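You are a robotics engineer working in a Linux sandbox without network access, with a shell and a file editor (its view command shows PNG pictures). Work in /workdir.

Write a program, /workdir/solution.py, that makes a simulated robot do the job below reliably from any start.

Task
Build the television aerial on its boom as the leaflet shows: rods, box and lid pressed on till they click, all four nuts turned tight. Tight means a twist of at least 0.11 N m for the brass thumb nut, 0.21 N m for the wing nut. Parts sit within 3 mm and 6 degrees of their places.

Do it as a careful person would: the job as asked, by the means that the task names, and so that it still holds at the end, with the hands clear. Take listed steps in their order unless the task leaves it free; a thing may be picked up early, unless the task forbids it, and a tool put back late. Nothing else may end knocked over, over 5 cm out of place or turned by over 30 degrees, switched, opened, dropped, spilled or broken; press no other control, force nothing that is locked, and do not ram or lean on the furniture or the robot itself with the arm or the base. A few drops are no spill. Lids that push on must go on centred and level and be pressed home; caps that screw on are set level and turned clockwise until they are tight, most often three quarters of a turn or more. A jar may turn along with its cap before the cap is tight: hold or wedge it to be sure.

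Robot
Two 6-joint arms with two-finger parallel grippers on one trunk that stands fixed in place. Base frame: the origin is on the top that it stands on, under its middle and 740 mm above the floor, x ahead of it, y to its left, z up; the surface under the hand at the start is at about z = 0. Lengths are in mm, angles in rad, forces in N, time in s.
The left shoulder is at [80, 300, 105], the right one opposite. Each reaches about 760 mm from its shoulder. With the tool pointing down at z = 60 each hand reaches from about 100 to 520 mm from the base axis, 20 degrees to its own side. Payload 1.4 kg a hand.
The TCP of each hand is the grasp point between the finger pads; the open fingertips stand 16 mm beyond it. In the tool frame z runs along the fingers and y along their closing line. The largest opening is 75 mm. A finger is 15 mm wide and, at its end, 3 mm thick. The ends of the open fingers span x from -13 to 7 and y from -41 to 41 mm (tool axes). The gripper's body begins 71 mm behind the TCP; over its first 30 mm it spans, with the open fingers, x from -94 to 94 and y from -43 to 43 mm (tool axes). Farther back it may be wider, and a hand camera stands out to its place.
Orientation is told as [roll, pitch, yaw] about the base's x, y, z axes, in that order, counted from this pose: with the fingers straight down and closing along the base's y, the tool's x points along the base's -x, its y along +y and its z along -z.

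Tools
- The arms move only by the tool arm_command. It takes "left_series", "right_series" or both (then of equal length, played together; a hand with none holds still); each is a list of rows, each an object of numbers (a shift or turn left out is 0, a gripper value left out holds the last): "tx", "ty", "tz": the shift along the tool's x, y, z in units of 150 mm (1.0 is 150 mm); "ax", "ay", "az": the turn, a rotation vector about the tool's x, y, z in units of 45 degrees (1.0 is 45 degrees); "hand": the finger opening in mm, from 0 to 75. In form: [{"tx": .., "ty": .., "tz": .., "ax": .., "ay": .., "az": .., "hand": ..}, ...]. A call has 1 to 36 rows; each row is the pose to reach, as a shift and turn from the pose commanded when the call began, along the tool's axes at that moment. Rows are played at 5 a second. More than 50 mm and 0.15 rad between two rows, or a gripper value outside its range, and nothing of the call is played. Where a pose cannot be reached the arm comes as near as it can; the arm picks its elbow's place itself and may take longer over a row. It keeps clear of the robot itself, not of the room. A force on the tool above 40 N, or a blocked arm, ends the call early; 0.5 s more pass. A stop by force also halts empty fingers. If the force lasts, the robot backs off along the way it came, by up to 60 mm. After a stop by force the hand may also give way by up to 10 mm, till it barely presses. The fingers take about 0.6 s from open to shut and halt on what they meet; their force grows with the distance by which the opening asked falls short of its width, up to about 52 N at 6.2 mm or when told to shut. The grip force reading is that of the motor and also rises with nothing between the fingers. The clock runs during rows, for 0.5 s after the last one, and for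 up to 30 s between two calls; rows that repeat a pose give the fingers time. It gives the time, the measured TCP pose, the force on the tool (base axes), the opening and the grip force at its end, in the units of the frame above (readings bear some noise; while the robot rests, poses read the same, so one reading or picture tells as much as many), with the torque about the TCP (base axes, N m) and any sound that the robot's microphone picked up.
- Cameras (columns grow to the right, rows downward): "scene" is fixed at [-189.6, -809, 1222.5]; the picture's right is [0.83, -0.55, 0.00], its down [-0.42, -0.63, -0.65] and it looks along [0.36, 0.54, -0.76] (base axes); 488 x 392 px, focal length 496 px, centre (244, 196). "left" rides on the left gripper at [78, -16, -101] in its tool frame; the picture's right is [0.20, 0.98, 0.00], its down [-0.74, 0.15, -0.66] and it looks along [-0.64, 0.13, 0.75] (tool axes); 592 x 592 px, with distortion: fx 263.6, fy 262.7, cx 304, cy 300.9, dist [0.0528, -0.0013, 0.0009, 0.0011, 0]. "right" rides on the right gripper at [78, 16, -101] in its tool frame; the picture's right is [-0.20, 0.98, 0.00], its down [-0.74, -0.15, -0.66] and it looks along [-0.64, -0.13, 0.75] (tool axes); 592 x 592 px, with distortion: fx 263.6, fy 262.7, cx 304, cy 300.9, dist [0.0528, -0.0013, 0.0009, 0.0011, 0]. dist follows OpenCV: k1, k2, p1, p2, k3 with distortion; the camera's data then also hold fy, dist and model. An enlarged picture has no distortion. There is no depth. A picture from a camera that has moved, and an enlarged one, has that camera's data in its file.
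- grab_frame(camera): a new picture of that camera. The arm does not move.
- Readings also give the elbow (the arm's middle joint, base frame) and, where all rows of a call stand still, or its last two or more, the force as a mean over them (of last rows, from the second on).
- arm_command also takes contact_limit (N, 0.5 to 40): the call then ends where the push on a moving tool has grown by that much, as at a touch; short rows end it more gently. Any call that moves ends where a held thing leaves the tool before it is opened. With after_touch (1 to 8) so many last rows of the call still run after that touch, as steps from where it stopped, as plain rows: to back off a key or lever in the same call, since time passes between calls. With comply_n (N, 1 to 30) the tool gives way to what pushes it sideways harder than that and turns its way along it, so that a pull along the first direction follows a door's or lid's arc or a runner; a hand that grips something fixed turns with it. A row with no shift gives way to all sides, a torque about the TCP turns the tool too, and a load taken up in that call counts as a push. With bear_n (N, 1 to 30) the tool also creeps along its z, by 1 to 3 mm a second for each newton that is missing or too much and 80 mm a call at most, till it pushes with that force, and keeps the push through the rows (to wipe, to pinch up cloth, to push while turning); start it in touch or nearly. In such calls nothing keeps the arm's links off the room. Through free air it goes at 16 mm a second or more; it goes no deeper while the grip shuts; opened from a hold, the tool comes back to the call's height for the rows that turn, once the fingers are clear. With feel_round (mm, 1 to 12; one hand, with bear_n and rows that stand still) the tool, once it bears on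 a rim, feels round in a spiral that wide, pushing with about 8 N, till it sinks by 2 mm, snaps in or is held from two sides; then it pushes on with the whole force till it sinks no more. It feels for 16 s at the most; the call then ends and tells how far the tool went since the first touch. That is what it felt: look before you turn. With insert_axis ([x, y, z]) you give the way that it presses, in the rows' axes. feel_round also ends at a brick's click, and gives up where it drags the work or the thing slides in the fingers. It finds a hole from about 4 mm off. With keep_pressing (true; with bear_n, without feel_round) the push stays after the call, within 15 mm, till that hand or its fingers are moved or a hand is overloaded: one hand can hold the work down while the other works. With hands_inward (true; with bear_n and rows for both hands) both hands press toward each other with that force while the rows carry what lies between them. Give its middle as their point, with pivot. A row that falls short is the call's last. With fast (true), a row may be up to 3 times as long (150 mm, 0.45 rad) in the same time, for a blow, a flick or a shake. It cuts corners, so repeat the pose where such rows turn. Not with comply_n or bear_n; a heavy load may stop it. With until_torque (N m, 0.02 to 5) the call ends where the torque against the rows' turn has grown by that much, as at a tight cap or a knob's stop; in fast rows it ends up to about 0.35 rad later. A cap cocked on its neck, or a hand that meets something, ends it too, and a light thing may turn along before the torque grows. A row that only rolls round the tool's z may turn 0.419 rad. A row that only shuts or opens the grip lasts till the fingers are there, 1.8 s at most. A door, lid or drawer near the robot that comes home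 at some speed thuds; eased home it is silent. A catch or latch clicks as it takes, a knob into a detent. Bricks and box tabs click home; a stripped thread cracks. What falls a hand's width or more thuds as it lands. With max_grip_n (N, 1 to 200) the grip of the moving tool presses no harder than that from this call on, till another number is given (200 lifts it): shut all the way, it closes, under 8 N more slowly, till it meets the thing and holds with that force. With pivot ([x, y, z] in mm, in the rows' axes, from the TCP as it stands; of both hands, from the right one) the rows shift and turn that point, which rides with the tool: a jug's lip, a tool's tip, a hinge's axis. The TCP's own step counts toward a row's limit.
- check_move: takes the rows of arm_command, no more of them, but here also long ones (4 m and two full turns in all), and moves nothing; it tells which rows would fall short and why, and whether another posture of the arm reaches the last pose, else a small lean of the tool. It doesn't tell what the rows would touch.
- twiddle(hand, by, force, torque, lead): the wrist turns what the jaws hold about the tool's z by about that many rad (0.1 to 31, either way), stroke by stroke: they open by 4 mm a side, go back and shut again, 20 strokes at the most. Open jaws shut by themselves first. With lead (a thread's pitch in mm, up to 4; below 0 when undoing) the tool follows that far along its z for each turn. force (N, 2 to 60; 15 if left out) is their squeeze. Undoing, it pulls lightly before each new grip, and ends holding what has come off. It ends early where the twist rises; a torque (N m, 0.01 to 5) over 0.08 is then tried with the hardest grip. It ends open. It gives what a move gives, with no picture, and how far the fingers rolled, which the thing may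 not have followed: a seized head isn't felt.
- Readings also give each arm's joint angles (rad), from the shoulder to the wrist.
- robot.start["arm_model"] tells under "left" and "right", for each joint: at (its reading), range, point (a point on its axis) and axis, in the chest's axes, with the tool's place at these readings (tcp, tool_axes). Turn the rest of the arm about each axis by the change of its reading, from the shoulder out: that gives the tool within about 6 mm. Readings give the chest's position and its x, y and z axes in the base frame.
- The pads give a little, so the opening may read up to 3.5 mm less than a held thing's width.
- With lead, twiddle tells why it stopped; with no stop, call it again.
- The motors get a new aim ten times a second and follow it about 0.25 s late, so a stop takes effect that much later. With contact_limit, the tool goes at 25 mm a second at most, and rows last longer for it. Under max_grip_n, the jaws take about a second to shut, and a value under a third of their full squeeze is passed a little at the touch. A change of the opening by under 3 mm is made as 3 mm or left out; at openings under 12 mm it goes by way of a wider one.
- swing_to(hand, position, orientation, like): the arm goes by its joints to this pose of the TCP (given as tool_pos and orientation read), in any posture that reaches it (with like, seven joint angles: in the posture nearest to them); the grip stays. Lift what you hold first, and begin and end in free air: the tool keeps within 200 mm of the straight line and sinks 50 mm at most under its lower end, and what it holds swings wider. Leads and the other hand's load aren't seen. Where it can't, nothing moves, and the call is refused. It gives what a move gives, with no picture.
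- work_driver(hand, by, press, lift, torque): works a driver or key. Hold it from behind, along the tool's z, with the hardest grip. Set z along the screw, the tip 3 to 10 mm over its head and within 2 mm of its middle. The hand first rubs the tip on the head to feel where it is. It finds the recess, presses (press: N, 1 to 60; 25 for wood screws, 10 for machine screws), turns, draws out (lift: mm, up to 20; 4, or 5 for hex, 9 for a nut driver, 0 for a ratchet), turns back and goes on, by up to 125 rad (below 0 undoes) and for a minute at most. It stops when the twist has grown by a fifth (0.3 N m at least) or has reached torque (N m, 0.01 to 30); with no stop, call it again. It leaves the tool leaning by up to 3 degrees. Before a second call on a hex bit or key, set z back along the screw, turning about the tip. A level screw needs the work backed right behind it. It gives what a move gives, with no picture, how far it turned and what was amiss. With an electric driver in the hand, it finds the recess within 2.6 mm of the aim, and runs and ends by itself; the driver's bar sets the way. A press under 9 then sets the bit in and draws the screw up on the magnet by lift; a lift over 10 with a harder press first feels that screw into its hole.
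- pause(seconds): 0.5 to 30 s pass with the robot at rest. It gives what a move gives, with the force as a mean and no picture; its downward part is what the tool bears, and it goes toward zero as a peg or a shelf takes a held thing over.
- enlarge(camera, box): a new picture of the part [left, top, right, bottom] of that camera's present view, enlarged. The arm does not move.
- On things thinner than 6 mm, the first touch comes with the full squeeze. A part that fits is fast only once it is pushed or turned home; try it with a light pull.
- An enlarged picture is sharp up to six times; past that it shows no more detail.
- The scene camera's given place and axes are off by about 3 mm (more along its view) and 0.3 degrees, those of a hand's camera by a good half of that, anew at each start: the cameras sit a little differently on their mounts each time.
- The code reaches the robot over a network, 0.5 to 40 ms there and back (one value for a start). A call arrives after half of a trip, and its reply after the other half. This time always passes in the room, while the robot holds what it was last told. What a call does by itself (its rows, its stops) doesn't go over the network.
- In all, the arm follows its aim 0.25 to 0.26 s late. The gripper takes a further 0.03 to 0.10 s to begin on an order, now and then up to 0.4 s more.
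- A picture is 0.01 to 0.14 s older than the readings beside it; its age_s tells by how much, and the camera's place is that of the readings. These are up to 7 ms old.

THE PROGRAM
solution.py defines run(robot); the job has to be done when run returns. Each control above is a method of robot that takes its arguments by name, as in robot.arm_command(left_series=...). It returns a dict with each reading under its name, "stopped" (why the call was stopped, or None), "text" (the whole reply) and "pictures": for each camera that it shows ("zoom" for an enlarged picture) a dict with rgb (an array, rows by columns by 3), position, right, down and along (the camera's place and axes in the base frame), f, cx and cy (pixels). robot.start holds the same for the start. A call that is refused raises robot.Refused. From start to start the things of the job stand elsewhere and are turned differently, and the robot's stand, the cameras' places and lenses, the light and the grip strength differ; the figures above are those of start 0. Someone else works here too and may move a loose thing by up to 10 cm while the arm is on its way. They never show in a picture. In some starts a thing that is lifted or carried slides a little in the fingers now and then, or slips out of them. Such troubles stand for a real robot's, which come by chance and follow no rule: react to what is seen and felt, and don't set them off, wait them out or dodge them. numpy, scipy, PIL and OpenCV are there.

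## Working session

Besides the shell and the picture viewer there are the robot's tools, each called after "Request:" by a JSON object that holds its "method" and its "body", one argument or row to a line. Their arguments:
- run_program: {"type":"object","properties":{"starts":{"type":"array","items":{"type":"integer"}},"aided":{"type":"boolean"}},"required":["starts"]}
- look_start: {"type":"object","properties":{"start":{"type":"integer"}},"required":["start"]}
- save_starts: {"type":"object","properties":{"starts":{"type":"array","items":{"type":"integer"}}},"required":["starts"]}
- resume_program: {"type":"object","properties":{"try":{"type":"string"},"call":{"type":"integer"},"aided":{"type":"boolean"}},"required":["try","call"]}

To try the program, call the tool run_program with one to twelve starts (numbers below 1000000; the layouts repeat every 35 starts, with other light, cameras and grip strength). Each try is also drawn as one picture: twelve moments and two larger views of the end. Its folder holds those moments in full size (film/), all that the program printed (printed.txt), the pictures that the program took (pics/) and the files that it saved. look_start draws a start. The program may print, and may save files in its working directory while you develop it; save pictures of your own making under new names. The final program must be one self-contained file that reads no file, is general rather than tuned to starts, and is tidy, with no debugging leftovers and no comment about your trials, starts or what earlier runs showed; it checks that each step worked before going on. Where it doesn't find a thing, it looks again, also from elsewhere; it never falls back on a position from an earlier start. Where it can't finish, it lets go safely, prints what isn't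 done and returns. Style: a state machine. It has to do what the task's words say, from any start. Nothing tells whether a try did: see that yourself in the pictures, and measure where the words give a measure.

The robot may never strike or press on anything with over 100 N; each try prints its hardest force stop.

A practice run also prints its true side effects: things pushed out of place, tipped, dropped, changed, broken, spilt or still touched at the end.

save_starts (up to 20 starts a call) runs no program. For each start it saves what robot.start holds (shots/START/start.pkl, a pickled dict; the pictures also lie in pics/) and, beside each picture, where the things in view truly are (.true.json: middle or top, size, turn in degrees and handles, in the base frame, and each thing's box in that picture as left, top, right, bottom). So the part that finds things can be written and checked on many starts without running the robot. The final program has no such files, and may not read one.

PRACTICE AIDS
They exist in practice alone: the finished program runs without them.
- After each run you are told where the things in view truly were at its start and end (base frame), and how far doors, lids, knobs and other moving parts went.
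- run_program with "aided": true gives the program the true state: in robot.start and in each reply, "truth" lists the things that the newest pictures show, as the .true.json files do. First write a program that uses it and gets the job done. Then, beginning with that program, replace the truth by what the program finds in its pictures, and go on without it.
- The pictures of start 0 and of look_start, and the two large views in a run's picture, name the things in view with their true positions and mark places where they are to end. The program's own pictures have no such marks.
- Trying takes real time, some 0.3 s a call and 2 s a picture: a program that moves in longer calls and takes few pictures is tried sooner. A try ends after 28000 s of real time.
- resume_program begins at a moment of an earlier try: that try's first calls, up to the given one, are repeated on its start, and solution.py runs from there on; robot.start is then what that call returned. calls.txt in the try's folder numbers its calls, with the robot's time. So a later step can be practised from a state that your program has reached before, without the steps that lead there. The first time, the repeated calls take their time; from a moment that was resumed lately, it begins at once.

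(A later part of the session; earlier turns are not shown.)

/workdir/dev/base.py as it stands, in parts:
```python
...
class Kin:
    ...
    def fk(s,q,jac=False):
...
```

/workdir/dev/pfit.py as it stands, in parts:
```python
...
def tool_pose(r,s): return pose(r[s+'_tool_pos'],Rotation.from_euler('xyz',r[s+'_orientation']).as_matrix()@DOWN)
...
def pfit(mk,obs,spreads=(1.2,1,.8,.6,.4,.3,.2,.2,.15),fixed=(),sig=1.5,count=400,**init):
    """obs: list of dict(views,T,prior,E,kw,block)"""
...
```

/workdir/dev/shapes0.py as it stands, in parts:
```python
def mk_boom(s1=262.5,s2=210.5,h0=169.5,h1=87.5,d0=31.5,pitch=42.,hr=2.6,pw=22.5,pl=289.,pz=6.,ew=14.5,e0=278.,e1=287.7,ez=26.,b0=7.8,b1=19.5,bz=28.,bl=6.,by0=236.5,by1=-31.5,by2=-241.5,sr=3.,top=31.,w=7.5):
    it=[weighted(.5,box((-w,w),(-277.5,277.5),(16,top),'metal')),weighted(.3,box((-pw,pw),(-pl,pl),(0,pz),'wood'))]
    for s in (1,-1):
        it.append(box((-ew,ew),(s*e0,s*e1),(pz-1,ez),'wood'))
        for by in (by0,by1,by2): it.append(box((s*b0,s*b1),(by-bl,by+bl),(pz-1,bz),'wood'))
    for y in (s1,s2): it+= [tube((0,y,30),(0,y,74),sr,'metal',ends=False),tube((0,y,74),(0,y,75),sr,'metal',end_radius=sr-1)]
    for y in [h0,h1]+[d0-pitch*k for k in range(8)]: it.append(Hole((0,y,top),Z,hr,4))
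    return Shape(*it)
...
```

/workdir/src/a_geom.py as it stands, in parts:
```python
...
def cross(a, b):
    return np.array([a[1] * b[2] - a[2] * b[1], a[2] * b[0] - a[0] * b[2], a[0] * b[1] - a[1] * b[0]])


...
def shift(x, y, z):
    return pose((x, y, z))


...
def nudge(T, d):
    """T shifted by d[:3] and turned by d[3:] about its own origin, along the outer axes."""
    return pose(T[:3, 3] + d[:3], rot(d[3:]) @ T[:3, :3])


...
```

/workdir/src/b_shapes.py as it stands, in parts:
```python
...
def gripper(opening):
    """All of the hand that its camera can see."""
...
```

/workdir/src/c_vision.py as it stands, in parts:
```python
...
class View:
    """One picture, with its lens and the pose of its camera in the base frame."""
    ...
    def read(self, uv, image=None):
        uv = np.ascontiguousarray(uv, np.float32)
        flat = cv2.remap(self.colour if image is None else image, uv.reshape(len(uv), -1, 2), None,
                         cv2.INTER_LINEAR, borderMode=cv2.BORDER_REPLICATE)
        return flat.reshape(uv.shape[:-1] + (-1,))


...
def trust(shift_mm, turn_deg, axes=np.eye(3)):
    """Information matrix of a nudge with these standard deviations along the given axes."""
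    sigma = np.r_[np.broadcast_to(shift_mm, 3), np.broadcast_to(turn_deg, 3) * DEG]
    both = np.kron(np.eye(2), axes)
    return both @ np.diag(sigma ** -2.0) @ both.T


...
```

View /workdir/start0/pics/000_scene.png

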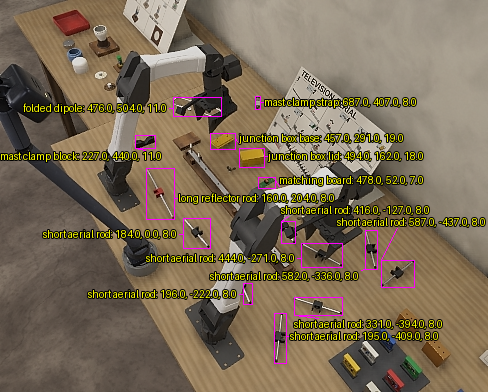

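```bash
cd /workdir; ls shots/0 shots/0/pics start0 start0/pics runs/010_start1 runs/008_start0 | head -120; cat shots/0/pics/000_scene.true.json | head -c 5000; cat dev/vw.py dev/t6.py dev/t7.py
```

```text
runs/008_start0:
calls.txt
film
film.png
log.pkl
pics
printed.txt
solution.py

runs/010_start1:
calls.txt
film
film.png
log.pkl
pics
printed.txt
solution.py

shots/0:
pics
start.pkl

shots/0/pics:
000_left.json
000_left.png
000_left.true.json
000_right.json
000_right.png
000_right.true.json
000_scene.json
000_scene.png
000_scene.true.json

start0:
pics

start0/pics:
000_left.json
000_left.png
000_right.json
000_right.png
000_scene.json
000_scene.png
{"time_s": 0.0, "things": [{"name": "folded dipole", "centre": [476.0, 504.0, 11.0], "size": [49.0, 208.0, 28.0], "yaw": -149.0, "tilt": 14, "foot_top_z": [-9.0, 31.0], "box": [173, 97, 221, 116]}, {"name": "matching board", "centre": [478.0, 52.0, 7.0], "size": [22.0, 58.0, 13.0], "yaw": -87.0, "tilt": 0, "foot_top_z": [0.0, 13.0], "box": [258, 177, 275, 188]}, {"name": "mast clamp block", "centre": [227.0, 440.0, 11.0], "size": [72.0, 20.0, 22.0], "yaw": 176.0, "tilt": 0, "foot_top_z": [0.0, 22.0], "box": [135, 135, 155, 148]}, {"name": "mast clamp strap", "centre": [687.0, 407.0, 8.0], "size": [72.0, 20.0, 16.0], "yaw": 54.0, "tilt": 0, "foot_top_z": [0.0, 16.0], "box": [255, 96, 260, 109]}, {"name": "short aerial rod", "centre": [195.0, -409.0, 8.0], "size": [16.0, 128.0, 27.0], "yaw": 138.0, "tilt": 90, "foot_top_z": [0.0, 16.0], "box": [274, 313, 286, 363]}, {"name": "short aerial rod", "centre": [196.0, -222.0, 8.0], "size": [16.0, 128.0, 27.0], "yaw": -12.0, "tilt": 90, "foot_top_z": [0.0, 16.0], "box": [243, 283, 252, 304]}, {"name": "short aerial rod", "centre": [444.0, -271.0, 8.0], "size": [16.0, 128.0, 27.0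], "yaw": 22.0, "tilt": 90, "foot_top_z": [0.0, 16.0], "box": [301, 243, 342, 267]}, {"name": "short aerial rod", "centre": [582.0, -336.0, 8.0], "size": [16.0, 128.0, 27.0], "yaw": 149.0, "tilt": 90, "foot_top_z": [0.0, 16.0], "box": [365, 230, 377, 269]}, {"name": "short aerial rod", "centre": [331.0, -394.0, 8.0], "size": [16.0, 128.0, 27.0], "yaw": 36.0, "tilt": 90, "foot_top_z": [0.0, 16.0], "box": [294, 297, 342, 315]}, {"name": "short aerial rod", "centre": [587.0, -437.0, 8.0], "size": [16.0, 128.0, 27.0], "yaw": -104.0, "tilt": 90, "foot_top_z": [0.0, 16.0], "box": [381, 260, 414, 287]}, {"name": "short aerial rod", "centre": [184.0, 0.0, 8.0], "size": [16.0, 128.0, 27.0], "yaw": -176.0, "tilt": 90, "foot_top_z": [0.0, 16.0], "box": [183, 218, 210, 248]}, {"name": "short aerial rod", "centre": [416.0, -127.0, 8.0], "size": [16.0, 128.0, 27.0], "yaw": -11.0, "tilt": 90, "foot_top_z": [0.0, 16.0], "box": [281, 221, 295, 243]}, {"name": "long reflector rod", "centre": [160.0, 204.0, 8.0], "size": [16.0, 230.0, 27.0], "yaw": -6.0, "tilt": 90, "foot_top_z": [0.0, 16.0], "box": [146, 168, 174, 219]}, {"name": "junction box base", "centre": [457.0, 291.0, 19.0], "size": [43.0, 77.0, 38.0], "yaw": -83.0, "tilt": 0, "foot_top_z": [0.0, 38.0], "box": [210, 133, 235, 149]}, {"name": "brass thumb nut", "centre": [484.0, -77.0, 9.0], "size": [14.0, 14.0, 17.0], "yaw": 167.0, "tilt": 0, "foot_top_z": [0.0, 17.0]}, {"name": "junction box lid", "centre": [494.0, 162.0, 18.0], "size": [43.0, 77.0, 35.0], "yaw": 69.0, "tilt": 0, "foot_top_z": [0.0, 35.0], "box": [239, 148, 264, 167]}]}import cv2,numpy as np
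def sheet(ims,name,cols=3,size=592,labels=None,flip=False):
    out=[]
    for i,im in enumerate(ims):
        im=np.ascontiguousarray(im[::-1,::-1] if flip else im)
        k=size/max(im.shape[:2]); im=cv2.resize(im,None,fx=k,fy=k,interpolation=cv2.INTER_AREA if k<1 else cv2.INTER_CUBIC)
        c=np.zeros((size,size,3),np.uint8);c[:im.shape[0],:im.shape[1]]=im[:size,:size]
        cv2.putText(c,str(labels[i] if labels else i),(5,20),0,.6,(255,0,255),2);out.append(c)
    while len(out)%cols: out.append(out[0]*0)
    cv2.imwrite('/workdir/v/'+name+'.jpg',np.vstack([np.hstack(out[i:i+cols]) for i in range(0,len(out),cols)])[...,::-1],[1,92])
for f in('env','shapes0','pfit'): exec(open(f'/workdir/dev/{f}.py').read())
L=pickle.load(open('runs/009_start1/log.pkl','rb'))
MOUNT={}
for l in L:
    if l[0]=='finger' and l[2][l[1]+'_finger_gap']>70:
        s=l[1];v=View(l[4]['pictures']['zoom']);v.pose=CAMERA[s]
        f=fit(fingers(74.9),np.eye(4),[v],trust(2,.17),spreads=(3,2,1.5,1,.6,.3,.2));MOUNT[s]=inv(f.pose)@CAMERA[s];print(s,f.score,gap(np.eye(4),f.pose))
V=[l for l in L if l[0]=='view']
T0=shift(330,-80,0);obs=[]
B=mk_boom()
for l in V:
    s=l[1];v=View(l[4]['pictures'][s]);Tt=tool_pose(l[3],s);v.pose=Tt@MOUNT[s]
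    blk=[(gripper(75),Tt)]
    piv=Tt[:3,3]
    # prior about the tool point
    A=np.eye(6);r=piv-T0[:3,3];A[:3,3:]=-np.cross(np.eye(3),r)*-1*-1
    A=np.eye(6);A[:3,3:]=np.array([[0,r[2],-r[1]],[-r[2],0,r[0]],[r[1],-r[0],0]])
    pr=A.T@trust(10,3)@A
    best=None
    for k,sp in enumerate([(12,9,7,5,4,3,2,1.5,1,.7),(6,5,4,3,2,1.5,1,.7)]):
        f=fit(B,T0,[v],pr,blk,spreads=sp)
        line=outline(B,f.pose,v,blk);Ts=[f.pose@shift(0,y,0) for y in np.arange(-20,20.1,1)]
        f=fit(B,Ts[np.argmax(match(line,Ts,v,2))],[v],pr,blk,expected=T0,spreads=(4,3,2,1.5,1,.7,.5))
        if best is None or f.score>best.score: best=f
    obs.append(dict(views=[v],T=best.pose,E=T0,prior=pr,block=blk,score=best.score,l=l,Tt=Tt))
print(np.array([o['score'] for o in obs]))
pickle.dump([(o['T'],o['score']) for o in obs],open('v/boomfit.pkl','wb'))
good=sorted(obs,key=lambda o:-o['score'])[:40]
par=pfit(mk_boom,good,spreads=(1.5,1,1,.7,.5,.3,.3),fixed=('top','w','b0'),sig=4,count=600)
pickle.dump((par,MOUNT),open('v/boompar.pkl','wb'))
B=mk_boom(**par)

for o in obs:
    f=fit(B,o['T'],o['views'],o['prior'],o['block'],expected=T0,spreads=(1.5,1,.7,.5,.3,.3),count=600);o['f']=f
pickle.dump([(o['l'][1],o['l'][3],o['l'][5],o['l'][6],o['Tt'],o['f'].pose,o['f'].score,o['f'].info) for o in obs],open('v/boomfit.pkl','wb'))
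print(np.array([o['f'].score for o in obs]))
for f in('env','pfit'): exec(open(f'/workdir/dev/{f}.py').read())
D=pickle.load(open('v/boomfit.pkl','rb'));T0=shift(330,-80,0)
for s,r,p,R,Tt,Tb,sc,info in D[:16]+D[36:52]:
    true=T0@inv(Tb)@Tt;d=gap(Tt,true);d[3:]/=DEG
    print(s[0],'%.2f'%sc,d.round(1),np.array(r[s+'_joint angles'])[[0,1,3,4,5,6]])
```

View /workdir/v/leaf.png

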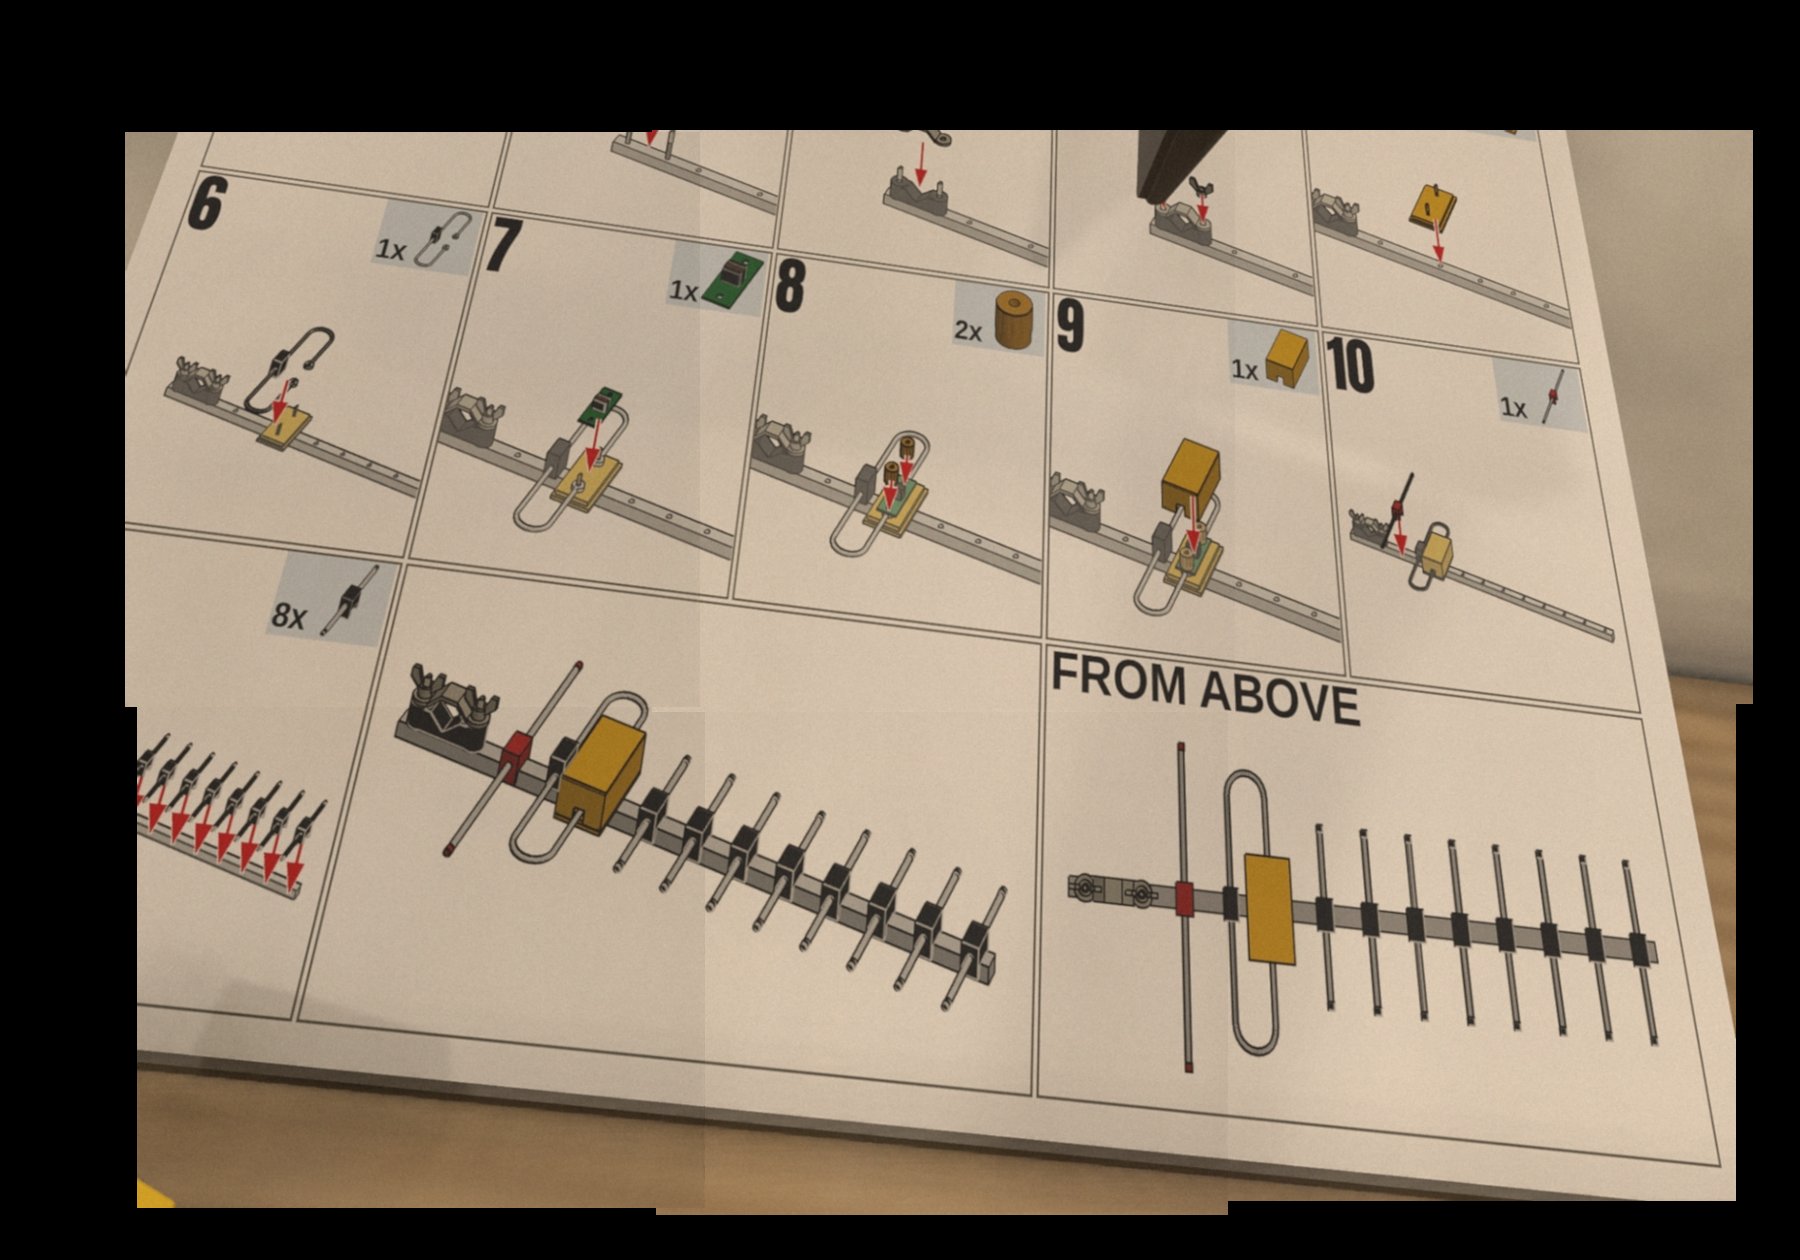

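```bash
cd /workdir; export OMP_NUM_THREADS=1 OPENBLAS_NUM_THREADS=1; python dev/t7.py; python - <<'E'
import pickle,numpy as np
s=pickle.load(open('shots/1/start.pkl','rb'))
np.set_printoptions(precision=3,suppress=True,linewidth=160)
for k,v in s['arm_model']['left'].items(): print(k,np.array(v))
print([k for k in s])
E
sed -n '/^def run/,$p' runs/009_start1/solution.py
```

```text
l 0.73 [ 1.2  0.9 -7.4  1.1  1.  -0.8] [-0.04 -0.18  2.12  0.95  1.01  0.95]
l 0.77 [ 1.5  2.2 -2.2  1.5 -1.4  0. ] [ 0.64 -0.25  2.05  0.88  1.45 -0.71]
l 0.73 [ 0.3  0.7 -2.2  1.8 -0.5 -1. ] [0.45 0.41 1.33 1.31 1.35 0.3 ]
l 0.76 [-1.5  0.7 -5.3  1.6 -0.3 -1.3] [-0.07  0.25  1.51  1.46  1.25  0.85]
l 0.72 [-1.4  0.5 -3.7  2.  -1.7 -1.3] [0.13 0.44 1.43 1.48 1.31 1.08]
l 0.70 [ 1.5  1.8 -3.3  1.9 -0.8  0.2] [ 0.55  0.09  1.83  0.81  1.11 -0.49]
l 0.79 [ 2.7 -2.2  3.8  0.2 -2.3 -1.2] [ 1.24  0.34  1.66  1.25  2.12 -0.84]
l 0.69 [ 2.9  1.2  0.9  1.6 -0.6 -0.8] [ 0.74  0.12  1.67  1.19  1.61 -0.8 ]
l 0.37 [ 0.2  0.9 -8.9 -0.7 -2.7 -2.4] [ 1.32  0.14  1.86  1.3   2.34 -0.1 ]
l 0.72 [ 0.   1.3 -2.3  0.8 -2.7 -0.4] [ 0.7   0.45  1.25  1.48  1.26 -1.48]
l 0.79 [ 2.  -3.8 -0.4  2.6 -1.7  0.5] [1.02 0.15 1.76 0.91 2.09 1.45]
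l 0.51 [  7.2 -10.3  17.9   3.2   1.8  -0.5] [ 1.2   0.48  1.38  1.34  1.97 -1.09]
l 0.72 [ 4.2 -4.6 -5.5  1.7 -0.7  0.2] [ 0.93  0.3   1.57  0.75  1.41 -0.54]
l 0.72 [ 8.2 -0.7  5.4  2.3  1.  -0.6] [ 0.93  0.14  1.54  1.25  1.51 -1.48]
l 0.78 [ 3.7 -6.4  1.5  2.3 -1.7  0.1] [1.18 0.26 1.42 1.38 2.23 1.52]
l 0.79 [-0.5  0.4 -3.4  2.1 -0.8 -0.1] [ 0.24 -0.28  1.98  1.05  1.17 -0.8 ]
r 0.79 [-0.7 -3.8 -4.6 -0.4 -1.9  1.5] [ 0.49  0.22  1.45  1.48  1.38 -1.3 ]
r 0.77 [ 5.7 -2.2 -5.1 -0.9  2.4  2. ] [0.17 0.28 1.36 1.48 1.42 0.11]
r 0.85 [ 6.3 -5.3 -3.1 -1.   1.   1.8] [ 0.73 -0.19  1.91  1.09  1.71 -0.65]
r 0.53 [  6.2 -11.6  -2.8  -0.6   1.5   1.9] [ 0.88  0.28  1.58  1.08  1.63 -0.66]
r 0.79 [-2.   0.5 -6.4 -0.4 -1.7  1.7] [ 0.11 -0.01  1.69  1.41  0.99 -1.59]
r 0.29 [  4.4  -1.5 -10.4  -0.7  -1.4   1.1] [1.16 0.2  1.54 1.23 2.22 0.91]
r 0.90 [ 5.2 -5.  -1.  -2.1  0.8  1.7] [ 0.98 -0.12  1.85  1.11  2.13  0.47]
r 0.73 [ 3.6 -4.  -3.2 -1.   1.   1.7] [ 0.53  0.16  1.67  1.1   1.16 -0.86]
r 0.75 [ 2.8 -2.3 -3.5 -0.8  0.9  2.1] [ 0.3   0.04  1.66  1.27  1.48 -0.48]
r 0.83 [ 0.7 -7.2 -2.8 -0.9 -0.6  1.8] [0.45 0.07 1.65 1.15 1.46 0.27]
r 0.86 [ 1.5 -2.7 -2.5 -1.4  1.   1.9] [0.4  0.07 1.64 1.3  1.82 0.52]
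r 0.80 [ 5.  -5.3 -4.8 -1.2  1.6  1.8] [0.44 0.48 1.28 1.44 1.57 0.43]
r 0.79 [ 3.4 -2.1 -2.7 -1.3  0.4  1.3] [ 0.5  -0.63  2.36  0.93  1.62 -1.37]
r 0.81 [-0.6 -5.9 -3.4 -0.8 -0.7  2. ] [0.41 0.08 1.73 1.03 1.36 0.48]
r 0.81 [ 4.9 -1.2 -3.  -1.   1.5  1.9] [ 0.4  -0.06  1.73  1.31  1.7  -0.71]
r 0.77 [ 4.5 -5.3 -5.1 -2.2  0.3  1.5] [0.87 0.39 1.19 1.39 1.8  0.43]
at [0.008 0.438 0.    1.327 1.384 1.559 0.013]
range [[-2.583  3.019]
 [-1.536  2.059]
 [ 0.     0.   ]
 [ 0.035  3.054]
 [-1.536  1.536]
 [ 0.035  3.107]
 [-2.059  2.059]]
point [[ 60.  300.  -40.9]
 [ 80.  299.8   0. ]
 [ 80.  299.8   0. ]
 [192.  298.9 239.1]
 [444.  296.8 250.7]
 [482.9 296.5 176.3]
 [443.1 296.4 141.4]]
axis [[ 0.     0.    -1.   ]
 [ 0.008  1.     0.   ]
 [ 0.     0.     0.   ]
 [ 0.008  1.     0.   ]
 [ 0.008  1.     0.   ]
 [ 1.    -0.008 -0.008]
 [ 0.008  0.011  1.   ]]
slides [False False False False False False False]
tcp [398.1 294.7  10.7]
tool_axes [[-1.    -0.005  0.008]
 [-0.005  1.    -0.011]
 [-0.008 -0.011 -1.   ]]
['stopped', 'text', 'clock', 'left_tool_pos', 'left_orientation', 'left_contact_force', 'left_torque', 'left_finger_gap', 'left_gripper_force', 'left_joint angles', 'left_elbow', 'right_tool_pos', 'right_orientation', 'right_contact_force', 'right_torque', 'right_finger_gap', 'right_gripper_force', 'right_joint angles', 'right_elbow', 'chest position', 'chest axes', 'pictures', 'arm_model']
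def run(robot):
    K={s:Kin(robot.start,s) for s in('left','right')}
    log=[]; rng=np.random.default_rng(0)
    for side in ('left','right'):
        k=K[side]; sg=1 if side=='left' else -1
        # finger pictures
        for g in (75,50,25,0):
            r=robot.arm_command(**{side+'_series':[{'hand':g}]*3})
            log.append(('finger',side,r,robot.grab_frame(camera=side),robot.enlarge(camera=side,box=[180,200,420,440])))
        robot.arm_command(**{side+'_series':[{'hand':75}]*3})
        n=0
        while n<36:
            P=np.array([330,rng.uniform(-80,200) if sg>0 else rng.uniform(-350,0),31.])
            az=np.arctan2(P[1]-k.pt[0,1],P[0]-60)
            R=Rz(az)@ori2R([rng.uniform(-.6,.6),rng.uniform(-.6,.2),0])@Rz(rng.uniform(-1.7,1.7))
            p=P-R@np.array([25,0,rng.uniform(60,160)])
            cam=p+R@np.array([78,0,-101])
            if p[2]<105 or cam[2]<140 or not k.ok(p,R): continue
            try: r=robot.swing_to(hand=side,position=p.tolist(),orientation=R2ori(R).tolist())
            except robot.Refused as e: print('ref',P,e); continue
            r2=robot.pause(seconds=.5)
            g=robot.grab_frame(camera=side); n+=1
            log.append(('view',side,r,r2,g,p,R))
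        robot.swing_to(hand=side,position=[300,400*sg,150],orientation=[0,-.2,.4*sg])
    pickle.dump(log,open('log.pkl','wb'))
```

```bash
cd /workdir; export OMP_NUM_THREADS=1 OPENBLAS_NUM_THREADS=1; cat > dev/t9.py <<'E'
for f in('env','pfit'): exec(open(f'/workdir/dev/{f}.py').read())
from base import Kin
D=pickle.load(open('v/boomfit.pkl','rb'));T0=shift(330,-80,0)
st=pickle.load(open('shots/1/start.pkl','rb'))
def feats(k,q,prev,Tt,which):
    p,R,J,P=k.fk(q,True)   # J: 6x6 at TCP
    cols={}
    for i in range(6): cols['q%d'%i]=J[:,i]*DEG
    # gravity torques
    masses=[(1,(P[1]+P[2])/2,1.2),(2,(P[2]+P[3])/2,1.0),(3,P[4],.4),(4,P[5],.4),(5,(P[5]+p)/2,.7)]
    for i in range(1,5):
        tau=sum(m*np.cross(c-P[i],[0,0,-9.81e-3])@J[3:,i] for j,c,m in masses if j>=i)
        cols['g%d'%i]=J[:,i]*tau*DEG
    for i in range(6): cols['b%d'%i]=J[:,i]*DEG*np.sign(q[i]-prev[i])
    for i in range(6): cols['s%d'%i]=J[:,i]*DEG*(q[i]-[0.5,.2,1.6,1.2,1.57,0][i])
    for i in range(3):
        cols['tp%d'%i]=np.r_[R[:,i],0,0,0];cols['tr%d'%i]=np.r_[0,0,0,R[:,i]]*DEG
        e=np.eye(3)[i];cols['bp%d'%i]=np.r_[e,0,0,0];cols['br%d'%i]=np.r_[np.cross(e,p-P[0]),e]*DEG
    names=[n for n in cols if n.rstrip('0123456789') in which]
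    return names,np.array([cols[n] for n in names]).T
for side in('left','right'):
  k=Kin(st,side)
  for which in(['q'],['q','g'],['tp','tr'],['q','g','b'],['q','g','s'],['q','g','tp','tr'],['q','g','bp','br'],['q','g','b','tp','tr','bp','br','s']):
    A=[];y=[];W=[];prev=k.at
    for s,r,p,R,Tt,Tb,sc,info in D:
        if s!=side: continue
        q=np.array(r[s+'_joint angles'])[k.idx]
        names,F=feats(k,q,prev,Tt,which);prev=q
        if sc<.7: continue
        true=T0@inv(Tb)@Tt;d=gap(Tt,true)
        rr=Tt[:3,3]-Tb[:3,3];M=np.eye(6);M[:3,3:]=np.array([[0,rr[2],-rr[1]],[-rr[2],0,rr[0]],[rr[1],-rr[0],0]])
        C=M@np.linalg.inv(info+1e-6*np.eye(6))@M.T+np.diag([.3]*3+[.1*DEG]*3)**2
        A.append(F);y.append(d);W.append(np.linalg.inv(C))
    H=sum(a.T@w@a for a,w in zip(A,W))+np.eye(len(names))/9;g=sum(a.T@w@b for a,w,b in zip(A,W,y))
    x=np.linalg.solve(H,g);res=np.array([b-a@x for a,b in zip(A,y)]);chi=np.mean([e@w@e for e,w in zip(res,W)]);res[:,3:]/=DEG
    print(side,which,len(A),'chi %.1f'%chi,res.std(0),'\n    ',' '.join(f'{n}={v:.2f}' for n,v in zip(names,x)))
E
python dev/t9.py
```

```text
left ['q'] 27 chi 50.8 [2.45 1.88 1.82 0.62 1.06 0.33] 
     q0=0.82 q1=0.58 q2=-0.45 q3=0.22 q4=2.18 q5=-0.13
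left ['q', 'g'] 27 chi 42.8 [2.45 1.99 1.55 0.59 1.06 0.32] 
     q0=0.84 q1=0.96 q2=-2.19 q3=0.26 q4=2.19 q5=-0.13 g1=-0.05 g2=0.32 g3=-0.13 g4=-0.37
left ['tp', 'tr'] 27 chi 257.6 [2.48 2.63 3.17 0.77 1.43 0.36] 
     tp0=-0.23 tr0=-1.46 tp1=0.79 tr1=0.14 tp2=2.12 tr2=0.95
left ['q', 'g', 'b'] 27 chi 40.5 [2.43 1.99 1.51 0.57 1.06 0.34] 
     q0=0.82 q1=0.97 q2=-1.99 q3=0.35 q4=2.18 q5=-0.13 g1=-0.04 g2=0.26 g3=-0.18 g4=-0.37 b0=-0.06 b1=-0.04 b2=0.03 b3=-0.04 b4=-0.05 b5=-0.09
left ['q', 'g', 's'] 27 chi 35.1 [2.33 1.8  1.5  0.52 1.   0.32] 
     q0=0.90 q1=-6.62 q2=4.21 q3=-0.22 q4=2.24 q5=-0.08 g1=1.05 g2=-0.89 g3=1.12 g4=-0.47 s0=-0.17 s1=-7.68 s2=0.73 s3=0.94 s4=-0.24 s5=-0.04
left ['q', 'g', 'tp', 'tr'] 27 chi 38.4 [2.27 1.83 1.61 0.54 1.   0.29] 
     q0=0.78 q1=1.20 q2=-2.35 q3=0.72 q4=2.09 q5=-0.02 g1=-0.07 g2=0.23 g3=0.14 g4=0.07 tp0=1.14 tr0=-0.23 tp1=-0.19 tr1=-0.21 tp2=1.81 tr2=0.16
left ['q', 'g', 'bp', 'br'] 27 chi 35.3 [2.36 2.1  1.47 0.53 1.08 0.33] 
     q0=0.29 q1=1.11 q2=-2.28 q3=0.75 q4=2.24 q5=-0.33 g1=0.00 g2=0.31 g3=0.03 g4=0.47 bp0=0.77 br0=-0.66 bp1=-3.24 br1=-0.97 bp2=-4.22 br2=-0.29
left ['q', 'g', 'b', 'tp', 'tr', 'bp', 'br', 's'] 27 chi 24.8 [2.31 1.48 1.44 0.43 1.02 0.29] 
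     q0=0.29 q1=-5.52 q2=4.53 q3=-0.36 q4=2.24 q5=-0.07 g1=1.02 g2=-0.95 g3=1.51 g4=2.07 b0=-0.08 b1=-0.05 b2=-0.01 b3=-0.04 b4=-0.04 b5=0.04 s0=0.03 s1=-7.28 s2=0.75 s3=1.34 s4=1.20 s5=-0.06 tp0=1.75 tr0=-0.15 bp0=0.09 br0=-0.73 tp1=-0.25 tr1=-0.03 bp1=-2.41 br1=-0.83 tp2=0.88 tr2=0.26 bp2=0.11 br2=-0.29
right ['q'] 33 chi 65.3 [2.29 2.36 0.97 0.33 1.02 0.17] 
     q0=-0.16 q1=0.52 q2=0.21 q3=-0.02 q4=0.49 q5=-2.09
right ['q', 'g'] 33 chi 54.8 [2.23 2.13 0.95 0.42 1.02 0.17] 
     q0=-0.14 q1=0.57 q2=1.58 q3=-0.31 q4=0.57 q5=-2.09 g1=-0.02 g2=-0.23 g3=0.32 g4=-1.10
right ['tp', 'tr'] 33 chi 124.4 [2.52 2.06 1.13 0.35 1.02 0.21] 
     tp0=1.55 tr0=0.51 tp1=-2.46 tr1=0.35 tp2=3.23 tr2=-1.96
right ['q', 'g', 'b'] 33 chi 38.7 [2.27 1.73 0.94 0.42 1.   0.2 ] 
     q0=-0.22 q1=0.76 q2=1.34 q3=-0.18 q4=0.51 q5=-2.13 g1=-0.02 g2=-0.22 g3=0.34 g4=-0.99 b0=-0.26 b1=-0.03 b2=-0.02 b3=0.00 b4=-0.16 b5=-0.06
right ['q', 'g', 's'] 33 chi 35.6 [2.21 1.42 0.97 0.35 1.   0.35] 
     q0=-0.31 q1=6.03 q2=-2.34 q3=0.17 q4=0.49 q5=-2.07 g1=-0.77 g2=0.43 g3=0.04 g4=0.99 s0=-0.81 s1=4.93 s2=-0.65 s3=-0.30 s4=0.80 s5=0.04
right ['q', 'g', 'tp', 'tr'] 33 chi 51.6 [2.15 2.03 0.95 0.36 1.   0.18] 
     q0=-0.29 q1=0.23 q2=0.79 q3=0.24 q4=0.46 q5=-1.19 g1=0.00 g2=-0.17 g3=0.48 g4=-0.38 tp0=0.08 tr0=0.10 tp1=-0.19 tr1=0.07 tp2=3.16 tr2=-1.05
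right ['q', 'g', 'bp', 'br'] 33 chi 23.9 [2.17 1.21 0.95 0.33 1.03 0.18] 
     q0=0.09 q1=-1.15 q2=2.95 q3=0.15 q4=0.54 q5=-1.77 g1=0.11 g2=-0.36 g3=0.63 g4=0.70 bp0=7.03 br0=0.02 bp1=0.25 br1=0.37 bp2=0.93 br2=0.09
right ['q', 'g', 'b', 'tp', 'tr', 'bp', 'br', 's'] 33 chi 12.9 [2.09 0.7  0.92 0.3  1.03 0.13] 
     q0=0.07 q1=-0.92 q2=3.40 q3=-0.19 q4=0.61 q5=-1.12 g1=0.04 g2=-0.30 g3=0.48 g4=-0.39 b0=-0.17 b1=-0.06 b2=-0.02 b3=-0.02 b4=-0.07 b5=-0.04 s0=0.07 s1=0.03 s2=-0.73 s3=-0.41 s4=-0.34 s5=-0.00 tp0=-1.50 tr0=0.02 bp0=7.38 br0=0.07 tp1=-0.52 tr1=-0.17 bp1=0.84 br1=0.45 tp2=-2.59 tr2=-0.72 bp2=0.31 br2=0.07
```

```bash
cd /workdir; export OMP_NUM_THREADS=1 OPENBLAS_NUM_THREADS=1; cat > dev/t10.py <<'E'
for f in('env','shapes0','pfit'): exec(open(f'/workdir/dev/{f}.py').read())
from base import Kin
src=open('dev/t9.py').read(); exec(src[src.index('def feats'):src.index("for side in")])
L=pickle.load(open('runs/009_start1/log.pkl','rb'));par,MOUNT=pickle.load(open('v/boompar.pkl','rb'))
st=pickle.load(open('shots/1/start.pkl','rb'));T0=shift(330,-80,0);K={s:Kin(st,s) for s in MOUNT}
V=[l for l in L if l[0]=='view'];obs=[];prev={s:K[s].at for s in K}
ALL=['q','g','b','tp','tr','bp','br','s']
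for l in V:
    s=l[1];v=View(l[4]['pictures'][s]);Tt=tool_pose(l[3],s);q=np.array(l[3][s+'_joint angles'])[K[s].idx]
    names,F=feats(K[s],q,prev[s],Tt,ALL);prev[s]=q
    obs.append(dict(s=s,views=[v],Tt=Tt,F=F,q=q))
def lever(r): M=np.eye(6);M[:3,3:]=np.array([[0,r[2],-r[1]],[-r[2],0,r[0]],[r[1],-r[0],0]]);return M
x={s:np.zeros(len(names)) for s in K}
for s,vals in (('left',[.82,.58,-.45,.22,2.18,-.13]),('right',[-.16,.52,.21,0,.49,-2.09])): x[s][:6]=vals
def regress(s,which,sl=(.3,.1),show=False):
    use=np.array([n.rstrip('0123456789') in which for n in names]);O=[o for o in obs if o['s']==s and o['score']>.55]
    W=[np.linalg.inv(o['C']+np.diag([sl[0]]*3+[sl[1]*DEG]*3)**2) for o in O];w=np.ones(len(O))
    for it in range(4):
        H=sum(k*o['F'][:,use].T@m@o['F'][:,use] for o,m,k in zip(O,W,w))+np.eye(use.sum())/4;g=sum(k*o['F'][:,use].T@m@o['d'] for o,m,k in zip(O,W,w))
        xx=np.zeros(len(names));xx[use]=np.linalg.solve(H,g);res=np.array([o['d']-o['F']@xx for o in O]);chi=np.array([e@m@e for e,m in zip(res,W)]);w=1/(1+chi/20)
    res[:,3:]/=DEG
    if show: print(s,which,len(O),'chi %.1f %.1f'%(chi.mean(),np.median(chi)),res.std(0),'\n    ',' '.join(f'{n}={v:.2f}' for n,v,u in zip(names,xx,use) if u))
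    return xx
for it in range(4):
    B=mk_boom(**par)
    for o in obs:
        Tm=nudge(o['Tt'],o['F']@x[o['s']]);v=o['views'][0];v.pose=Tm@MOUNT[o['s']];o['block']=[(gripper(75),Tm)]
        M=lever(Tm[:3,3]-T0[:3,3]);o['prior']=M.T@trust(2,.4)@M
        f=fit(B,T0,[v],o['prior'],o['block'],spreads=(3,2.5,2,1.5,1,.7,.5,.3) if it<2 else (2,1.5,1,.7,.5,.3),count=600)
        o['T'],o['score'],o['E']=f.pose,f.score,T0
        # undo the prior
        d=np.linalg.solve(f.info+1e-6*np.eye(6),(f.info+o['prior'])@gap(T0,f.pose))
        o['d']=gap(o['Tt'],Tm)-M@d;o['C']=M@np.linalg.inv(f.info+1e-6*np.eye(6))@M.T
    print('score',np.mean([o['score'] for o in obs]),np.sort([o['score'] for o in obs])[:8])
    for s in K: x[s]=regress(s,['q','g','b'],show=True)
    if it in(1,2): par=pfit(mk_boom,[o for o in obs if o['score']>.65][it%2::2],spreads=(.7,.5,.3,.3),fixed=('top','w','b0'),sig=4,count=600,**par)
for s in K:
    for which in(['q'],['q','g'],['q','b'],['q','b','g'],['q','b','g','tp','tr'],['q','b','g','bp','br'],['q','b','g','s']): regress(s,which,show=True)
pickle.dump((par,MOUNT),open('v/boompar2.pkl','wb'))
pickle.dump([{k:o[k] for k in('s','Tt','F','q','d','C','score')} for o in obs],open('v/boomfit2.pkl','wb'))
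E
time python dev/t10.py
python - <<'E'
import pickle,json
for i in range(20):
    s=pickle.load(open(f'/workdir/shots/{i}/start.pkl','rb'))
    th=[t for c in('scene','left','right') for t in json.load(open(f'/workdir/shots/{i}/pics/000_{c}.true.json'))['things']]
    print(i,s['chest position'],s['chest axes'][0],s['arm_model']['left']['point'][0],s['pictures']['scene']['position'],min(t['foot_top_z'][0] for t in th if 'lid' in t['name'] or 'board' in t['name'] or 'block' in t['name']),{(t['name'],tuple(t['centre']),t['yaw']) for t in th if 'boom' in t['name'] or 'cradle' in t['name']})
E
```

```text
score 0.779657453523726 [0.59 0.6  0.63 0.66 0.66 0.67 0.67 0.68]
left ['q', 'g', 'b'] 36 chi 24.2 12.5 [1.14 1.54 0.91 0.36 0.39 0.2 ] 
     q0=0.84 q1=0.53 q2=-0.69 q3=-0.02 q4=2.18 q5=-0.16 g1=-0.03 g2=0.09 g3=0.16 g4=-0.51 b0=-0.11 b1=-0.03 b2=0.02 b3=-0.03 b4=-0.09 b5=-0.04
right ['q', 'g', 'b'] 36 chi 32.7 23.6 [1.57 1.53 0.96 0.24 0.52 0.23] 
     q0=-0.15 q1=0.50 q2=1.20 q3=-0.29 q4=0.59 q5=-2.11 g1=-0.03 g2=-0.15 g3=0.21 g4=-0.86 b0=-0.23 b1=-0.07 b2=-0.04 b3=-0.03 b4=-0.15 b5=-0.07
score 0.781442097606429 [0.58 0.62 0.63 0.67 0.67 0.67 0.67 0.68]
left ['q', 'g', 'b'] 36 chi 23.9 12.5 [1.13 1.51 0.81 0.33 0.37 0.2 ] 
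     q0=0.84 q1=0.46 q2=-0.65 q3=-0.08 q4=2.17 q5=-0.17 g1=-0.03 g2=0.10 g3=0.17 g4=-0.51 b0=-0.11 b1=-0.03 b2=0.02 b3=-0.03 b4=-0.08 b5=-0.05
right ['q', 'g', 'b'] 36 chi 31.9 23.0 [1.55 1.53 0.93 0.22 0.49 0.23] 
     q0=-0.14 q1=0.43 q2=1.38 q3=-0.35 q4=0.59 q5=-2.11 g1=-0.03 g2=-0.17 g3=0.24 g4=-0.87 b0=-0.23 b1=-0.09 b2=-0.05 b3=-0.03 b4=-0.15 b5=-0.07
mk_boom score 0.84 s1=261.37, s2=209.67, h0=169.74, h1=90.65, d0=38.18, pitch=42.66, hr=2.14, pw=23.54, pl=287.68, pz=7.31, ew=14.66, e0=277.02, e1=286.88, ez=25.53, b1=19.73, bz=27.87, bl=6.08, by0=235.48, by1=-25.78, by2=-238.99, sr=2.73
score 0.8301632479338377 [0.68 0.71 0.71 0.71 0.72 0.73 0.73 0.73]
left ['q', 'g', 'b'] 36 chi 21.7 10.4 [1.35 1.06 0.58 0.25 0.56 0.17] 
     q0=0.85 q1=0.91 q2=-0.81 q3=0.12 q4=2.16 q5=-0.10 g1=-0.03 g2=0.05 g3=0.26 g4=-0.57 b0=-0.16 b1=-0.03 b2=0.01 b3=-0.01 b4=-0.07 b5=-0.08
right ['q', 'g', 'b'] 36 chi 18.5 14.6 [0.92 1.2  0.79 0.2  0.4  0.17] 
     q0=0.09 q1=0.93 q2=0.59 q3=0.15 q4=0.63 q5=-1.87 g1=-0.05 g2=-0.14 g3=0.18 g4=-0.79 b0=-0.23 b1=-0.07 b2=-0.05 b3=-0.03 b4=-0.14 b5=-0.08
mk_boom score 0.85 s1=261.22, s2=209.49, h0=169.60, h1=90.86, d0=39.10, pitch=42.78, hr=2.15, pw=23.65, pl=287.84, pz=7.41, ew=14.64, e0=276.97, e1=286.97, ez=25.51, b1=19.76, bz=27.82, bl=6.08, by0=235.40, by1=-25.10, by2=-238.95, sr=2.69
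score 0.8346269075414375 [0.68 0.71 0.71 0.71 0.71 0.73 0.73 0.74]
left ['q', 'g', 'b'] 36 chi 23.5 10.5 [1.51 1.08 0.56 0.19 0.58 0.16] 
     q0=0.81 q1=1.00 q2=-0.78 q3=0.20 q4=2.14 q5=-0.10 g1=-0.02 g2=0.02 g3=0.32 g4=-0.59 b0=-0.18 b1=-0.04 b2=0.01 b3=-0.01 b4=-0.07 b5=-0.08
right ['q', 'g', 'b'] 36 chi 15.8 11.2 [0.74 1.06 0.73 0.21 0.38 0.15] 
     q0=0.18 q1=1.16 q2=-0.26 q3=0.45 q4=0.67 q5=-1.76 g1=-0.05 g2=-0.04 g3=0.09 g4=-0.78 b0=-0.24 b1=-0.04 b2=-0.04 b3=-0.03 b4=-0.14 b5=-0.07
left ['q'] 36 chi 43.8 38.1 [1.73 1.5  0.74 0.22 0.59 0.15] 
     q0=0.81 q1=0.76 q2=-0.52 q3=0.26 q4=2.25 q5=-0.08
left ['q', 'g'] 36 chi 29.3 15.3 [1.63 1.2  0.63 0.25 0.61 0.16] 
     q0=0.76 q1=0.98 q2=-0.57 q3=0.04 q4=2.11 q5=-0.13 g1=-0.03 g2=0.02 g3=0.32 g4=-0.80
left ['q', 'b'] 36 chi 29.7 18.4 [1.57 1.24 0.57 0.16 0.58 0.17] 
     q0=0.85 q1=0.94 q2=-0.79 q3=0.45 q4=2.23 q5=-0.06 b0=-0.19 b1=-0.09 b2=-0.02 b3=-0.11 b4=-0.01 b5=-0.09
left ['q', 'b', 'g'] 36 chi 23.5 10.5 [1.51 1.08 0.56 0.19 0.58 0.16] 
     q0=0.81 q1=1.00 q2=-0.78 q3=0.20 q4=2.14 q5=-0.10 g1=-0.02 g2=0.02 g3=0.32 g4=-0.59 b0=-0.18 b1=-0.04 b2=0.01 b3=-0.01 b4=-0.07 b5=-0.08
left ['q', 'b', 'g', 'tp', 'tr'] 36 chi 20.7 7.6 [1.35 1.   0.51 0.12 0.48 0.14] 
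     q0=0.77 q1=0.85 q2=-1.72 q3=0.70 q4=2.05 q5=-0.06 g1=-0.01 g2=0.12 g3=0.36 g4=-0.08 b0=-0.16 b1=-0.03 b2=0.01 b3=-0.04 b4=-0.09 b5=-0.06 tp0=0.10 tr0=-0.18 tp1=-0.06 tr1=-0.04 tp2=2.49 tr2=0.10
left ['q', 'b', 'g', 'bp', 'br'] 36 chi 6.6 4.4 [0.83 0.55 0.44 0.14 0.46 0.11] 
     q0=0.21 q1=-0.70 q2=-0.04 q3=0.34 q4=2.14 q5=-0.46 g1=0.10 g2=0.04 g3=0.45 g4=0.38 b0=-0.09 b1=-0.06 b2=-0.02 b3=-0.03 b4=-0.06 b5=-0.04 bp0=2.13 br0=-0.09 bp1=-5.11 br1=-0.20 bp2=-1.68 br2=-0.21
left ['q', 'b', 'g', 's'] 36 chi 16.7 7.2 [1.27 0.77 0.49 0.12 0.52 0.24] 
     q0=0.91 q1=0.62 q2=-1.25 q3=0.24 q4=2.17 q5=-0.14 g1=0.04 g2=0.09 g3=0.36 g4=0.27 b0=-0.09 b1=-0.03 b2=0.01 b3=-0.03 b4=-0.06 b5=-0.03 s0=-0.47 s1=-0.58 s2=-0.08 s3=0.17 s4=0.33 s5=-0.04
right ['q'] 36 chi 42.1 26.7 [0.92 1.73 0.83 0.16 0.43 0.14] 
     q0=0.23 q1=0.79 q2=-0.40 q3=0.46 q4=0.71 q5=-1.72
right ['q', 'g'] 36 chi 30.6 24.2 [0.79 1.42 0.74 0.25 0.44 0.15] 
     q0=0.23 q1=0.91 q2=0.10 q3=0.29 q4=0.70 q5=-1.74 g1=-0.03 g2=-0.06 g3=0.07 g4=-0.96
right ['q', 'b'] 36 chi 22.6 11.4 [0.79 1.28 0.75 0.16 0.4  0.13] 
     q0=0.17 q1=0.92 q2=-0.55 q3=0.56 q4=0.67 q5=-1.76 b0=-0.25 b1=-0.10 b2=-0.03 b3=-0.04 b4=-0.08 b5=-0.05
right ['q', 'b', 'g'] 36 chi 15.8 11.2 [0.74 1.06 0.73 0.21 0.38 0.15] 
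     q0=0.18 q1=1.16 q2=-0.26 q3=0.45 q4=0.67 q5=-1.76 g1=-0.05 g2=-0.04 g3=0.09 g4=-0.78 b0=-0.24 b1=-0.04 b2=-0.04 b3=-0.03 b4=-0.14 b5=-0.07
right ['q', 'b', 'g', 'tp', 'tr'] 36 chi 14.8 10.3 [0.76 0.97 0.73 0.17 0.37 0.13] 
     q0=0.15 q1=1.16 q2=-0.53 q3=0.70 q4=0.62 q5=-1.05 g1=-0.05 g2=-0.05 g3=0.20 g4=-0.48 b0=-0.24 b1=-0.03 b2=-0.03 b3=-0.03 b4=-0.14 b5=-0.07 tp0=0.41 tr0=0.12 tp1=-0.40 tr1=-0.02 tp2=1.31 tr2=-0.74
right ['q', 'b', 'g', 'bp', 'br'] 36 chi 3.6 2.5 [0.83 0.35 0.69 0.14 0.4  0.06] 
     q0=0.15 q1=0.04 q2=0.90 q3=0.32 q4=0.74 q5=-1.63 g1=0.06 g2=-0.10 g3=0.43 g4=0.56 b0=-0.16 b1=-0.08 b2=-0.04 b3=-0.02 b4=-0.07 b5=-0.06 bp0=4.44 br0=0.13 bp1=1.49 br1=-0.25 bp2=0.85 br2=0.15
right ['q', 'b', 'g', 's'] 36 chi 11.4 8.0 [0.74 0.71 0.73 0.18 0.35 0.24] 
     q0=0.15 q1=0.81 q2=-0.42 q3=0.64 q4=0.66 q5=-1.72 g1=0.02 g2=-0.05 g3=0.02 g4=-0.31 b0=-0.17 b1=-0.04 b2=-0.03 b3=-0.01 b4=-0.10 b5=-0.03 s0=-0.41 s1=-0.70 s2=-0.15 s3=-0.39 s4=-0.15 s5=-0.02
0 [0.1, 0.0, 104.9] [1.0, 0.0, 0.0] [60.0, 300.0, -40.9] [-189.6 -809.  1222.5] 0.0 set()
1 [-0.1, 0.0, 105.1] [1.0, 0.0, 0.0] [60.0, 300.0, -40.9] [-343.5 1134.7 1372.2] 0.0 {('aerial boom', (330.0, -80.0, 46.0), -90.0)}
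2 [-0.1, -0.0, 105.0] [1.0, 0.0, 0.0] [60.0, 300.0, -40.9] [ -398.7 -1049.3  1362.3] 0.0 set()
3 [-0.1, -0.1, 105.0] [1.0, 0.0, 0.0] [60.0, 300.0, -40.9] [-180. -455. 1287.] 0.0 set()
4 [-0.1, -0.1, 105.0] [1.0, 0.0, 0.0] [60.0, 300.0, -40.9] [-161.5  653.4 1329.9] 0.0 set()
5 [-0.0, -0.0, 105.0] [1.0, 0.0, 0.0] [60.0, 300.0, -40.9] [ -413.3 -1298.2  1404. ] 0.0 set()
6 [0.0, 0.1, 105.0] [1.0, 0.0, 0.0] [60.0, 300.0, -40.9] [  67.1  510.7 1019.5] 0.0 set()
7 [0.1, -0.0, 105.0] [1.0, 0.0, 0.0] [60.0, 300.0, -40.9] [ 83.9 618.  960.6] 0.0 set()
8 [0.1, -0.1, 104.9] [1.0, 0.0, 0.0] [60.0, 300.0, -40.9] [-182.1 -854.4 1302. ] 0.0 set()
9 [0.0, 0.0, 105.0] [1.0, 0.0, 0.0] [60.0, 300.0, -40.9] [-122.9 -285.6  991.7] 0.0 set()
10 [-0.1, 0.1, 105.0] [1.0, 0.0, 0.0] [60.0, 300.0, -40.9] [-307.7  889.9 1075.1] 0.0 set()
11 [-0.1, 0.1, 105.2] [1.0, 0.0, 0.0] [60.0, 300.0, -40.9] [ -93.3  653.7 1346.1] 0.0 set()
12 [0.0, 0.2, 104.8] [1.0, 0.0, 0.0] [60.0, 300.0, -40.9] [ -75.9  373.7 1489. ] 0.0 set()
13 [0.1, -0.0, 105.0] [1.0, 0.0, 0.0] [60.0, 300.0, -40.9] [-114.1  654.3 1332.9] 0.0 set()
14 [-0.0, 0.2, 104.9] [1.0, 0.0, 0.0] [60.0, 300.0, -40.9] [-1065.   1549.9  1560.6] 0.0 set()
15 [-0.1, 0.0, 105.1] [1.0, 0.0, 0.0] [60.0, 300.0, -40.9] [  58.8  281.1 1207.1] 0.0 set()
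16 [0.1, 0.1, 105.0] [1.0, 0.0, 0.0] [60.0, 300.0, -40.9] [ -229.1 -1364.4  1481.7] 0.0 set()
17 [-0.2, -0.0, 105.0] [1.0, 0.0, 0.0] [60.0, 300.0, -40.9] [-200.4  608.8 1326.1] 0.0 set()
18 [0.1, -0.1, 105.0] [1.0, 0.0, 0.0] [60.0, 300.0, -40.9] [-950.6 1417.  1374.4] 0.0 set()
19 [0.0, 0.2, 105.0] [1.0, 0.0, 0.0] [60.0, 300.0, -40.9] [-76.2 620.3 864. ] 0.0 set()
real	1m12.710s
user	0m56.666s
sys	0m15.873s
```

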